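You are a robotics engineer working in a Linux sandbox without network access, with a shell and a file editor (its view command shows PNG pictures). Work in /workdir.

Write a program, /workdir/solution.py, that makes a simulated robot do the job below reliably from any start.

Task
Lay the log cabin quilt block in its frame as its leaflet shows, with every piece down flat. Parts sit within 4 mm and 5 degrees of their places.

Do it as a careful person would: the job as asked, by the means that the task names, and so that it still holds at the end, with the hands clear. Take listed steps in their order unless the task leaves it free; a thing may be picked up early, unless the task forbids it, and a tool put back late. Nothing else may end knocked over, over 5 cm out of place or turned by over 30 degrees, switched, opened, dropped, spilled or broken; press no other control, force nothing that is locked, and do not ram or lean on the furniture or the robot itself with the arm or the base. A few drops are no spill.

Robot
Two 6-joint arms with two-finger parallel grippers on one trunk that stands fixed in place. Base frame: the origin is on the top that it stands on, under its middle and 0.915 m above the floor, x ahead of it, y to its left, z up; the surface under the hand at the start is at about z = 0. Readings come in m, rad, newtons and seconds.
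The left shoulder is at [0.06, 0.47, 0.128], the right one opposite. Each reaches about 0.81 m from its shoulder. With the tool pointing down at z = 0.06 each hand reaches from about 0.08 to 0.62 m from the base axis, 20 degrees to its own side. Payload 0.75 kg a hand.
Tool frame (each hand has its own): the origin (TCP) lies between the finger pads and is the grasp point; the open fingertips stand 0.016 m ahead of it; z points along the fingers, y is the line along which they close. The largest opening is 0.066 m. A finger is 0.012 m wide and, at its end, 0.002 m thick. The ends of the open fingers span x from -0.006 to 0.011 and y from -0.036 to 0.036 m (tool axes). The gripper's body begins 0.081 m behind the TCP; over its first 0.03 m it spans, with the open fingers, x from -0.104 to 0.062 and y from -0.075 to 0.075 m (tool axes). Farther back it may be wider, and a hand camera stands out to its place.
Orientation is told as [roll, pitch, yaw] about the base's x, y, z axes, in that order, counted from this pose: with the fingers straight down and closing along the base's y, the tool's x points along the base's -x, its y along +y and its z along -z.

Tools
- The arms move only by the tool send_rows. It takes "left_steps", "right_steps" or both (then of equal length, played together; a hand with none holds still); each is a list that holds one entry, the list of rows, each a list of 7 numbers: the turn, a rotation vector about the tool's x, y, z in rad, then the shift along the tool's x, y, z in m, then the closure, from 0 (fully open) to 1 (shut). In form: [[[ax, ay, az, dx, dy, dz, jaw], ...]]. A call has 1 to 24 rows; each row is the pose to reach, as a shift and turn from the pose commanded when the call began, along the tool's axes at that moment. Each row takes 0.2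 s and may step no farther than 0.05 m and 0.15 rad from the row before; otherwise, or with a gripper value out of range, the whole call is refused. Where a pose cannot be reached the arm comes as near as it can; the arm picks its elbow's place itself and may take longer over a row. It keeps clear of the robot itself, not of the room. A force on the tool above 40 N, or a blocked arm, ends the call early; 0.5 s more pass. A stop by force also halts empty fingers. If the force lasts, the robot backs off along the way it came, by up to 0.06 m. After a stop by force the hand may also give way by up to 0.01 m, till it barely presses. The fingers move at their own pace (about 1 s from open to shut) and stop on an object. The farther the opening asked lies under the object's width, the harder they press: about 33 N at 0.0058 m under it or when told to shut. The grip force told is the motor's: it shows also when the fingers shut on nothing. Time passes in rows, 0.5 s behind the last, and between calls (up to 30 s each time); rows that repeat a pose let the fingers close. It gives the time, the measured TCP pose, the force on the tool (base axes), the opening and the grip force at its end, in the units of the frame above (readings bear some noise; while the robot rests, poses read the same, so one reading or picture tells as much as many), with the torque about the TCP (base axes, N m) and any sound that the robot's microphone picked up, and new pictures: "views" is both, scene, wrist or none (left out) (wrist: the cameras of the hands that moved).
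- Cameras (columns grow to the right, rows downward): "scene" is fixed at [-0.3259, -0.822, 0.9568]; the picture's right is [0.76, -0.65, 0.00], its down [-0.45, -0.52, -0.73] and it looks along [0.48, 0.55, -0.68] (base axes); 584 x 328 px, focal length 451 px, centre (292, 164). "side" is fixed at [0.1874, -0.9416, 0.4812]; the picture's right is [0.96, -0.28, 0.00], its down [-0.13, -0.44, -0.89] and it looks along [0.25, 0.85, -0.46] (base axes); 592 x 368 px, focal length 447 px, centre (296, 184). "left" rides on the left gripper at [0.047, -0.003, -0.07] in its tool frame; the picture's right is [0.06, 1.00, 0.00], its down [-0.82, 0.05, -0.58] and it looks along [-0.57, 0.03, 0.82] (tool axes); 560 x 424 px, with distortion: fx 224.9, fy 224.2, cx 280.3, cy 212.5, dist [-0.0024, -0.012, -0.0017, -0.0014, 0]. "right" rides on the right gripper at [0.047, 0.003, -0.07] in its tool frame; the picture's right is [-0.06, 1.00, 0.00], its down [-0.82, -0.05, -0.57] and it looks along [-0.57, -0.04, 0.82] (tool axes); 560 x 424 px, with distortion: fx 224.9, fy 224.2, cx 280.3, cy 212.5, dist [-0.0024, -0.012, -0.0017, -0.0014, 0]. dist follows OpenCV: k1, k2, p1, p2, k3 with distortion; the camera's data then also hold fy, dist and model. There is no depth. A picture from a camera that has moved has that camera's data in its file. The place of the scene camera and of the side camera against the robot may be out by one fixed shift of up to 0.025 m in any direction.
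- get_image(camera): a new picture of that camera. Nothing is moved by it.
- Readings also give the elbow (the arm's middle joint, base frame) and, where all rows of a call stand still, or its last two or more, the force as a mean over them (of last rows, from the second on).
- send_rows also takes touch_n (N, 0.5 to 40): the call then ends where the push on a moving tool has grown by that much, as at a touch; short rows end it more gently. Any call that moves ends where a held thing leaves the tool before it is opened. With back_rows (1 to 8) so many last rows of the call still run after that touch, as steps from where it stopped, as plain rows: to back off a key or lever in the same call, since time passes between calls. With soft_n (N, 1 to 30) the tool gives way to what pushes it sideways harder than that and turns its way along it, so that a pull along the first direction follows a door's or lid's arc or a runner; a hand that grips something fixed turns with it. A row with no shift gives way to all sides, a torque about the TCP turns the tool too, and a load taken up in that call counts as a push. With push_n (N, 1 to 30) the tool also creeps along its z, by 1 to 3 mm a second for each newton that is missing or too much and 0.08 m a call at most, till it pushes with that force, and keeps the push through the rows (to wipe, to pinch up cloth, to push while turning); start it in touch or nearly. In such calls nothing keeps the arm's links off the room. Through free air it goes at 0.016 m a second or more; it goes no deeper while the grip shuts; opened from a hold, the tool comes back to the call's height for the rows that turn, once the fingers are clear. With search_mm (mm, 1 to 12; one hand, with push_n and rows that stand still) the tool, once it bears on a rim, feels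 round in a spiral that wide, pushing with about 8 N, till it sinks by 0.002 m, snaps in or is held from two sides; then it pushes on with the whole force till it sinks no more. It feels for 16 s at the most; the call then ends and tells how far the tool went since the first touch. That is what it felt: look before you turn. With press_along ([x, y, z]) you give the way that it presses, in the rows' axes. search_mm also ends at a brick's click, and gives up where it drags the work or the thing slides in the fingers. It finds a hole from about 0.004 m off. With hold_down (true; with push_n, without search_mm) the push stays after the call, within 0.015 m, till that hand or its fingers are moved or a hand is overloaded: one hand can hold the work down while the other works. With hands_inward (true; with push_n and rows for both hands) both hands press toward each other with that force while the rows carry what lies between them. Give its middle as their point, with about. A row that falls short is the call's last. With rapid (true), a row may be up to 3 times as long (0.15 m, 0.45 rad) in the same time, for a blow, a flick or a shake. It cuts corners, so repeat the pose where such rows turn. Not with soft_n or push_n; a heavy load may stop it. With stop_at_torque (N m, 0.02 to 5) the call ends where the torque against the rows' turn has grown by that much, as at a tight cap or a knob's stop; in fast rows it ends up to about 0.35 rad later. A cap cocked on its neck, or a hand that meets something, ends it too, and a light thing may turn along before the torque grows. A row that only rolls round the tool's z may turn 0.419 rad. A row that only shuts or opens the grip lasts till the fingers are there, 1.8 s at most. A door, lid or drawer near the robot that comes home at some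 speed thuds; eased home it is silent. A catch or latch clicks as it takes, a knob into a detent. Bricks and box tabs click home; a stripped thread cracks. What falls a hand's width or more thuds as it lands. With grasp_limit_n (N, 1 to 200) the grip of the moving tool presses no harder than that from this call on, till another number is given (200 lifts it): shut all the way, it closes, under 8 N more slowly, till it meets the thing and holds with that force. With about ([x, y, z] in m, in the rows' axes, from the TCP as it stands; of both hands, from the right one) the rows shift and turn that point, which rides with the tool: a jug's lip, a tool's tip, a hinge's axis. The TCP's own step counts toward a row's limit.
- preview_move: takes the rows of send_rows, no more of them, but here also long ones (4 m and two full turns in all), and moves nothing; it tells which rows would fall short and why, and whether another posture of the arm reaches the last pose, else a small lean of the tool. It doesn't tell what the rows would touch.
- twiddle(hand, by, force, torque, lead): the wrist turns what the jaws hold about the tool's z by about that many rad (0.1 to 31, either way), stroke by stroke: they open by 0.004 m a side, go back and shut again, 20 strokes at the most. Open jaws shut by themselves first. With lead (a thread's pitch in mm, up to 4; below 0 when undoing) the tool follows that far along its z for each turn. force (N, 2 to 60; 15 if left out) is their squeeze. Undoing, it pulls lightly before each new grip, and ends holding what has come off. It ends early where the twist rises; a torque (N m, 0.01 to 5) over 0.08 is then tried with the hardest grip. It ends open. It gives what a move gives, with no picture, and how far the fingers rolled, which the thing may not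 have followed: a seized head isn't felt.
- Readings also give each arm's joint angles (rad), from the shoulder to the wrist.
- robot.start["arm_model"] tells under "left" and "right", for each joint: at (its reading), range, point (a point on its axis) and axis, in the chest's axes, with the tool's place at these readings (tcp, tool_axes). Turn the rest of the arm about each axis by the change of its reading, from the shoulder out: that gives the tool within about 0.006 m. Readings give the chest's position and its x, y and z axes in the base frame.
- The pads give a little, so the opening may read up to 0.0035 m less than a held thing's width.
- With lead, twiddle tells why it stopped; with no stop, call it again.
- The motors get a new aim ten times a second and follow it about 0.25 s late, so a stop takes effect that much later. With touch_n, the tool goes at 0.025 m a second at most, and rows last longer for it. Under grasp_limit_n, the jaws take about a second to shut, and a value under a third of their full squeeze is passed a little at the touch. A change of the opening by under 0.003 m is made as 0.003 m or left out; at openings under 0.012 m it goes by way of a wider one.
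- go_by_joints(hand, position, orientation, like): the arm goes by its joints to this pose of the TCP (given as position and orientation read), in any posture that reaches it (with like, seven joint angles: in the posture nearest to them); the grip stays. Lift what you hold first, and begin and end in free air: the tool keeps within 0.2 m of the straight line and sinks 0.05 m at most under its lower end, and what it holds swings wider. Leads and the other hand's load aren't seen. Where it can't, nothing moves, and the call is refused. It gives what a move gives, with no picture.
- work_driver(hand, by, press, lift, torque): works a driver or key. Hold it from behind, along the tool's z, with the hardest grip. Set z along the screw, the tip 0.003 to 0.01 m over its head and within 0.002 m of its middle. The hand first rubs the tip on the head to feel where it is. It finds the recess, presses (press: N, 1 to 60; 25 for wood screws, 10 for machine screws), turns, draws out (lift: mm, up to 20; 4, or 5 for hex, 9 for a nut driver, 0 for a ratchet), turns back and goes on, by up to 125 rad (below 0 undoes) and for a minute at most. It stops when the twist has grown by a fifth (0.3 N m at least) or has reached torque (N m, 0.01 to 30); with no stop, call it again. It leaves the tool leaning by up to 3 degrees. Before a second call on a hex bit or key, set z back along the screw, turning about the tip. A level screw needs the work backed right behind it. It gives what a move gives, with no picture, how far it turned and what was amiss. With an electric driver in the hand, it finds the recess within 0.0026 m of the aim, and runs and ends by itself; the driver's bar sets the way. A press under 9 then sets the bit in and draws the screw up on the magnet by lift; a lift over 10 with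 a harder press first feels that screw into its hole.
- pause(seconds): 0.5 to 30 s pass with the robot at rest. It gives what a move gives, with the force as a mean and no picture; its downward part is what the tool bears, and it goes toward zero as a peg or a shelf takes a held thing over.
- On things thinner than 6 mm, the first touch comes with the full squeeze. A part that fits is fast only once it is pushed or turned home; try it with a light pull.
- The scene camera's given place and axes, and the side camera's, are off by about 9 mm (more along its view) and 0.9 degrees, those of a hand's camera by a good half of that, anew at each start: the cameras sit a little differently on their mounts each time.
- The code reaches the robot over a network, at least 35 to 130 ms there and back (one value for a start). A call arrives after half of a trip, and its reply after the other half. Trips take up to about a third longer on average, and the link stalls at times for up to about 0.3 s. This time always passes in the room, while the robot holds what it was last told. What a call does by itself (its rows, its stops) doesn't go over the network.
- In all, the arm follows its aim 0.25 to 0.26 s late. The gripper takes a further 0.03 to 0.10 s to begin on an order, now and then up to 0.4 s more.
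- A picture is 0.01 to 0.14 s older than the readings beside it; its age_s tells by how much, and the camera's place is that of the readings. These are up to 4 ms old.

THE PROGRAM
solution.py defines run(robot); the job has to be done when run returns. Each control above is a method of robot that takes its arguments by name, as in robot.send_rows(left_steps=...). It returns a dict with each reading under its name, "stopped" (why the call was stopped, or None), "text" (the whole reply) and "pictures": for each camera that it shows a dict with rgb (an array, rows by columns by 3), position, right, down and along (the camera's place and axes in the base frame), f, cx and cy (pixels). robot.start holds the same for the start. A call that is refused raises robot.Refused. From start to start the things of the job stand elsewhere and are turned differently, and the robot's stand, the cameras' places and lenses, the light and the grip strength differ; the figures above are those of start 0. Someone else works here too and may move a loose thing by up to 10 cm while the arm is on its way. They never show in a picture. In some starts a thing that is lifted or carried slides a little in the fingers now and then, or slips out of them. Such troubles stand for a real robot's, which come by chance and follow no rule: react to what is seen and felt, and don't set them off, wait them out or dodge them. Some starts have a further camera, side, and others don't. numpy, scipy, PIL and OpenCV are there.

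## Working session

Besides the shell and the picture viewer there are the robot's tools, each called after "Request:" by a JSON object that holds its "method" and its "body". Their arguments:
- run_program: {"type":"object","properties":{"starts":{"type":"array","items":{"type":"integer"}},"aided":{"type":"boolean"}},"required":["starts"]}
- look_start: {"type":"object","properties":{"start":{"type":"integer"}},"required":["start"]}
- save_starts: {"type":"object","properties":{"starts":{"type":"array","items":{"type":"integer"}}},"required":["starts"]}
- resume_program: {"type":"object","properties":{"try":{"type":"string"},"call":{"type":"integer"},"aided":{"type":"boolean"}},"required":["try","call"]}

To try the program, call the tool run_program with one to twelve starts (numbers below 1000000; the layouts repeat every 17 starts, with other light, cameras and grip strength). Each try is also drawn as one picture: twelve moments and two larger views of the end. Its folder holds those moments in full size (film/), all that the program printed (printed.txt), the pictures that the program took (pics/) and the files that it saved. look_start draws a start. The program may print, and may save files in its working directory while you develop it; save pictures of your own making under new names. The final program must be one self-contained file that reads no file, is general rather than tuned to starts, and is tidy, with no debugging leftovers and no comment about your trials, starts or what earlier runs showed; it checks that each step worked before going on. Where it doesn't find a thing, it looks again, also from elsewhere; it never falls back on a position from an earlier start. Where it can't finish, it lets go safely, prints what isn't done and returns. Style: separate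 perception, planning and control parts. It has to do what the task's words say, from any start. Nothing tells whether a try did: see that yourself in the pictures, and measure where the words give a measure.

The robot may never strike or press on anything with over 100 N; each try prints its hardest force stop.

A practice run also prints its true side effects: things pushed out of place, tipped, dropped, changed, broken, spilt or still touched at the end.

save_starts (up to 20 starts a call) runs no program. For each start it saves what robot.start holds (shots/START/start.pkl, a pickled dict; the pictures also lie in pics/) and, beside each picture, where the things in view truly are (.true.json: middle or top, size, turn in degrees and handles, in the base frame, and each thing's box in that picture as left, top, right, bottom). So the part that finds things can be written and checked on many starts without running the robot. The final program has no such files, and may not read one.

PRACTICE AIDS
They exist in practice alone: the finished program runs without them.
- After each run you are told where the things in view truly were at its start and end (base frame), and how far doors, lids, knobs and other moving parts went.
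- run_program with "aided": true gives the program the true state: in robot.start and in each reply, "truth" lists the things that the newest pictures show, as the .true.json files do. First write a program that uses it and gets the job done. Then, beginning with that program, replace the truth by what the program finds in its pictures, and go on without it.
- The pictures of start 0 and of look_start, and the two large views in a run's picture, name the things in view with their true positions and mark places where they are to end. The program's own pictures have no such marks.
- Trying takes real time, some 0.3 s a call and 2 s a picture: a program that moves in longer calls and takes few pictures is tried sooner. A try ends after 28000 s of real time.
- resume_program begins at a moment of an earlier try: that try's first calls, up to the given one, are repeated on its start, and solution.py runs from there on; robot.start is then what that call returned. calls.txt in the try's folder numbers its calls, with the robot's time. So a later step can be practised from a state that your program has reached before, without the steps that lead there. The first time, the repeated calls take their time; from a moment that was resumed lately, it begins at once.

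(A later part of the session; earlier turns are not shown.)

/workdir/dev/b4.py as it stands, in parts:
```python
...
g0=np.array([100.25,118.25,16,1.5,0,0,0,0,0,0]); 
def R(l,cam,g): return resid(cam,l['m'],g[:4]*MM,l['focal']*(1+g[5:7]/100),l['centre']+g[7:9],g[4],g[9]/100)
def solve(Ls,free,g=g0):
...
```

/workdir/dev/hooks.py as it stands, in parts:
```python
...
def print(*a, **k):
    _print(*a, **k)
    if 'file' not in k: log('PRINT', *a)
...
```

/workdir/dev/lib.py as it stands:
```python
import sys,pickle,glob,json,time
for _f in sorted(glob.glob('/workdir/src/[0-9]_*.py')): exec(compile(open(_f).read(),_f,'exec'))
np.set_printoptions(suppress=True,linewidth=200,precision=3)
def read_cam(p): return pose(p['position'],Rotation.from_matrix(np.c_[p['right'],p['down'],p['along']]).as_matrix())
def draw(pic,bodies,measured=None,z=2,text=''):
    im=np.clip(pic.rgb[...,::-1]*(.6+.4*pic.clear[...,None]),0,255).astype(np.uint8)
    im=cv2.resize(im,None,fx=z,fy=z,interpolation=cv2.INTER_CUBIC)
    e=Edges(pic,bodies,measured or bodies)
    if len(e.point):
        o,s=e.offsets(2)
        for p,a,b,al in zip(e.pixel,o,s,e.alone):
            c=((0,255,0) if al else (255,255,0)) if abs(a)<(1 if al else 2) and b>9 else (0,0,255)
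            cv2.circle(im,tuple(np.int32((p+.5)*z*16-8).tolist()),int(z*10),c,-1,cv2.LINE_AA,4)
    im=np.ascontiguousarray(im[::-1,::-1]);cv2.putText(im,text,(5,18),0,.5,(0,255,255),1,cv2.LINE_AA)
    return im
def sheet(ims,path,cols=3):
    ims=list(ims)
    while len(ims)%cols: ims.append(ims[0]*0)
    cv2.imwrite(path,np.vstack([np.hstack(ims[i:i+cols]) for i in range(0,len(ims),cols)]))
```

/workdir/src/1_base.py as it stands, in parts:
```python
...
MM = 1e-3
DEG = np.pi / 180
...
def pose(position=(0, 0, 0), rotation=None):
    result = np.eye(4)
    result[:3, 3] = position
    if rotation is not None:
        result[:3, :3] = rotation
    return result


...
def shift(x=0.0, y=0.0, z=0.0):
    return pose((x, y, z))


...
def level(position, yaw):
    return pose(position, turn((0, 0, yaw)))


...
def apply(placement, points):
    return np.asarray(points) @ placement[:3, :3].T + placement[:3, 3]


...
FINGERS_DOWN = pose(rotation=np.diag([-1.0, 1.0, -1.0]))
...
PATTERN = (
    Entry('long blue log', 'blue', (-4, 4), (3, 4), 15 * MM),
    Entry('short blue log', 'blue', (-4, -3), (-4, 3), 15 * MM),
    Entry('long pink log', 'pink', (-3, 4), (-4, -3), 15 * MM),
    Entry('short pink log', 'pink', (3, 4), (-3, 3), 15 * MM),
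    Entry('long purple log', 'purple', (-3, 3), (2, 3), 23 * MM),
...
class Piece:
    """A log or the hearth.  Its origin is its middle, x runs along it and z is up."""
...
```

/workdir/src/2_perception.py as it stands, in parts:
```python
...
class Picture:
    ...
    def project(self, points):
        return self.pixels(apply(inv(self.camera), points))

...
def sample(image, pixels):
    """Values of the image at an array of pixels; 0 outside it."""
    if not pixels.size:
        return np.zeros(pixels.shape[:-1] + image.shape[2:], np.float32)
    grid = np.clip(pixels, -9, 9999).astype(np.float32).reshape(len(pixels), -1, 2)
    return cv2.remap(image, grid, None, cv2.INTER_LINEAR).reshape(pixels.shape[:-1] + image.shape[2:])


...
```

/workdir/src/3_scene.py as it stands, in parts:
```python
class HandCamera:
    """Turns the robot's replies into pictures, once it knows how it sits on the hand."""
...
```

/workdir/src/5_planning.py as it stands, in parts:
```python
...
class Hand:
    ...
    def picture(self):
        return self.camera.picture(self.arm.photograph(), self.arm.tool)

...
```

View /workdir/v/o.jpg

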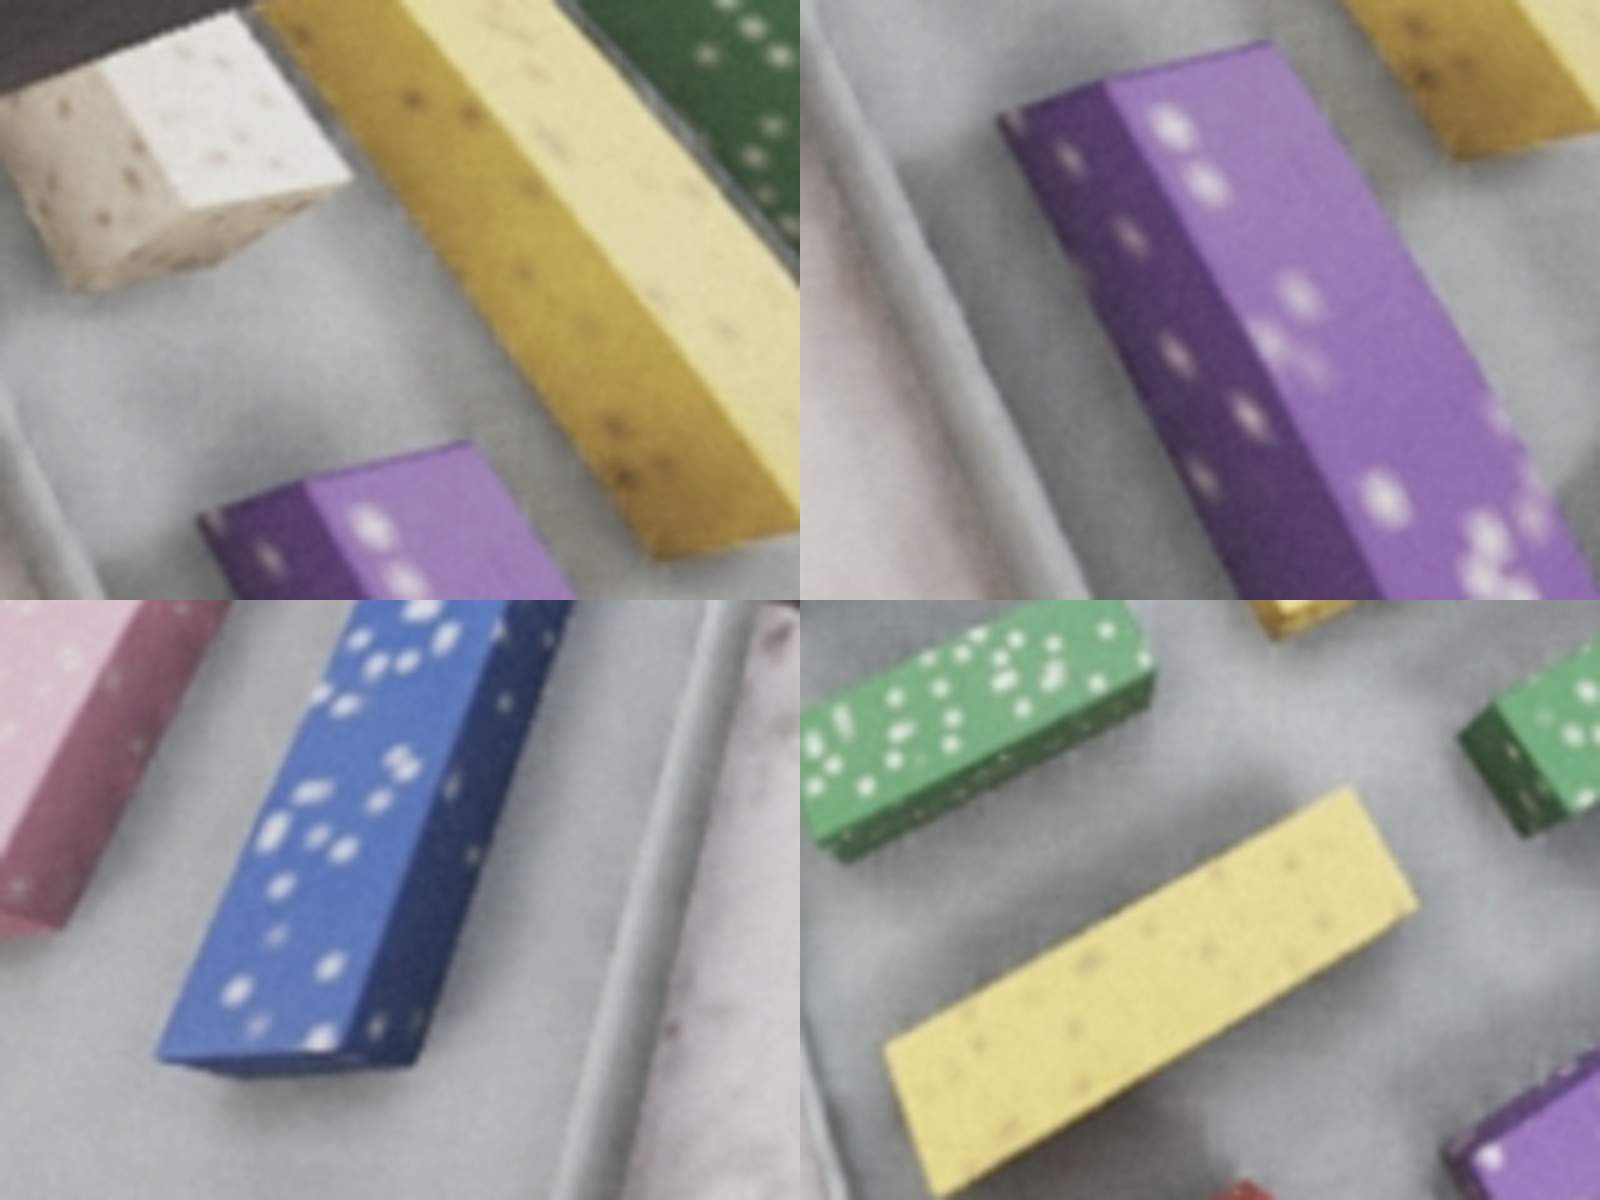

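```bash
cd /workdir && cat > dev/b10.py <<'EOF'
LIB=1
exec(open('/workdir/dev/b4.py').read())
res=pickle.load(open('dev/b5.pkl','rb'))
al=[l for v in res.values() for l in v['L']]
for r in (0,.5,1,1.5,2,2.5,3,3.5):
    g=g0.copy(); g[3]=r
    g,cams,m=solve(al,[0,2,4],g); rs=np.concatenate([R(l,c,g) for l,c in zip(al,cams)])
    print(r,g[:5].round(2),round(m,4),np.log1p((rs/.3)**2).mean().round(4))
EOF
time python3 dev/b10.py; grep -n "FLOOR\|floor" runs/0*/printed.txt | head
```

```text
0 [100.74 118.25  17.43   0.    -0.01] 0.1224 0.3
0.5 [100.71 118.25  17.18   0.5   -0.01] 0.1201 0.2915
1 [100.67 118.25  16.93   1.    -0.02] 0.1182 0.2846
1.5 [100.64 118.25  16.68   1.5   -0.02] 0.1167 0.2795
2 [100.61 118.25  16.43   2.    -0.02] 0.1158 0.2763
2.5 [100.58 118.25  16.19   2.5   -0.02] 0.1163 0.275
3 [100.54 118.25  15.95   3.    -0.03] 0.1171 0.2757
3.5 [100.51 118.25  15.7    3.5   -0.03] 0.1186 0.2784
real	0m18.108s
user	0m18.136s
sys	0m0.108s
```

```bash
cd /workdir && cat > dev/b10.py <<'EOF'
LIB=1
exec(open('/workdir/dev/b4.py').read())
res=pickle.load(open('dev/b5.pkl','rb'))
al=[l for v in res.values() for l in v['L']]
Z=[]
for r in (2.5,0):
    g=g0.copy(); g[3]=r
    g,cams,m=solve(al,[0,2],g); print(g); Z.append([c[:3,3] for c in cams])
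d=(np.array(Z[1])-Z[0])/MM; print(np.median(d,0),np.median(abs(d-np.median(d,0)),0))
EOF
python3 dev/b10.py
cat > dev/b11.py <<'EOF'
exec(open('/workdir/dev/lib.py').read())
import itertools
S=[]
for st in range(17):
    start=pickle.load(open(f'shots/{st}/start.pkl','rb')); T={}
    for f in glob.glob(f'shots/{st}/pics/*.true.json'):
        for t in json.load(open(f))['things']: T[t['name']]=t
    S.append((start,T))
for side,sg in (('left',1),('right',-1)):
    hc=HandCamera(side,S[0][0]); p=hc.picture(S[0][0],pose()); out=[]
    pts=[]
    for start,T in S:
        for e in PATTERN:
            t=T.get(e.name)
            if t and t['centre'][1]*sg>0.05:
                pc=Piece(e); pc.pose=level(t['centre'],t['yaw']*DEG); pts.append(apply(pc.pose,np.array([(a,b,1) for a in (1,-1) for b in (-.5,0,.5)])*pc.size/2))
    pts=np.array(pts); print(side,len(pts),pts.min((0,1)),pts.max((0,1)))
    for x,y,z in itertools.product(np.arange(.18,.36,.02),np.arange(.14,.46,.04),(.26,.3,.34)):
        v=[]
        for dx in (-.015,0,.015):
            p.camera=shift(x+dx,y*sg,z)@FINGERS_DOWN@hc.mount; v.append((sample(p.clear,p.project(pts))>.99).all(1).mean())
        out.append((np.mean(v).round(3),x.round(2),y.round(2),z))
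    for z in (.26,.3,.34): print([tuple(map(float,o)) for o in sorted([o for o in out if o[3]==z])[::-1][:4]])
EOF
python3 dev/b11.py; sed -n 1,60p runs/011_start0/calls.txt | cut -c1-110
```

```text
[100.598 118.25   16.219   2.5     0.      0.      0.      0.      0.      0.   ]
[100.748 118.25   17.447   0.      0.      0.      0.      0.      0.      0.   ]
[0.06  0.065 1.66 ] [0.153 0.144 0.155]
left 85 [0.123 0.097 0.02 ] [0.398 0.351 0.037]
[(0.91, 0.18, 0.18, 0.26), (0.906, 0.18, 0.22, 0.26), (0.898, 0.2, 0.22, 0.26), (0.859, 0.2, 0.18, 0.26)]
[(0.992, 0.2, 0.22, 0.3), (0.988, 0.18, 0.22, 0.3), (0.933, 0.18, 0.18, 0.3), (0.929, 0.22, 0.22, 0.3)]
[(1.0, 0.2, 0.22, 0.34), (1.0, 0.18, 0.22, 0.34), (0.973, 0.2, 0.18, 0.34), (0.965, 0.18, 0.18, 0.34)]
right 136 [ 0.174 -0.535  0.028] [ 0.48  -0.235  0.045]
[(0.934, 0.24, 0.34, 0.26), (0.929, 0.24, 0.38, 0.26), (0.922, 0.26, 0.38, 0.26), (0.917, 0.26, 0.34, 0.26)]
[(0.961, 0.24, 0.34, 0.3), (0.956, 0.22, 0.34, 0.3), (0.951, 0.24, 0.38, 0.3), (0.946, 0.26, 0.34, 0.3)]
[(0.99, 0.22, 0.38, 0.34), (0.988, 0.26, 0.38, 0.34), (0.985, 0.24, 0.38, 0.34), (0.985, 0.2, 0.38, 0.34)]
1 0.9 s go_by_joints
2 1.7 s go_by_joints
3 4.4 s send_rows
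4 8.0 s send_rows
5 9.3 s send_rows
6 9.4 s get_image
7 10.3 s send_rows
8 10.4 s get_image
9 13.0 s send_rows
10 14.9 s send_rows
11 16.3 s send_rows
12 16.4 s get_image
13 17.3 s send_rows
14 17.4 s get_image
15 18.9 s send_rows
16 20.8 s send_rows
17 24.4 s send_rows
18 24.4 s get_image
19 26.2 s send_rows
20 29.8 s send_rows
21 33.3 s send_rows
22 33.4 s get_image
23 37.6 s send_rows
24 40.0 s send_rows
25 40.0 s get_image
26 48.3 s send_rows
27 50.6 s send_rows
28 50.7 s get_image
29 60.0 s send_rows
30 62.1 s send_rows
31 62.2 s get_image
32 67.4 s send_rows
33 69.4 s send_rows
34 69.4 s get_image
35 74.8 s send_rows
36 77.2 s send_rows
37 77.2 s get_image
38 80.1 s send_rows
39 82.5 s send_rows
40 82.5 s get_image
41 85.3 s send_rows
42 88.0 s send_rows
43 88.1 s get_image
44 91.4 s send_rows
45 94.1 s send_rows
46 94.2 s get_image
47 97.3 s send_rows
48 100.9 s send_rows
49 101.0 s get_image
50 102.7 s send_rows
51 106.0 s send_rows
52 106.0 s get_image
53 108.4 s send_rows
54 108.5 s get_image
55 110.6 s send_rows
56 112.2 s send_rows
57 114.6 s send_rows
58 118.3 s send_rows
59 118.4 s get_image
60 120.8 s send_rows
```

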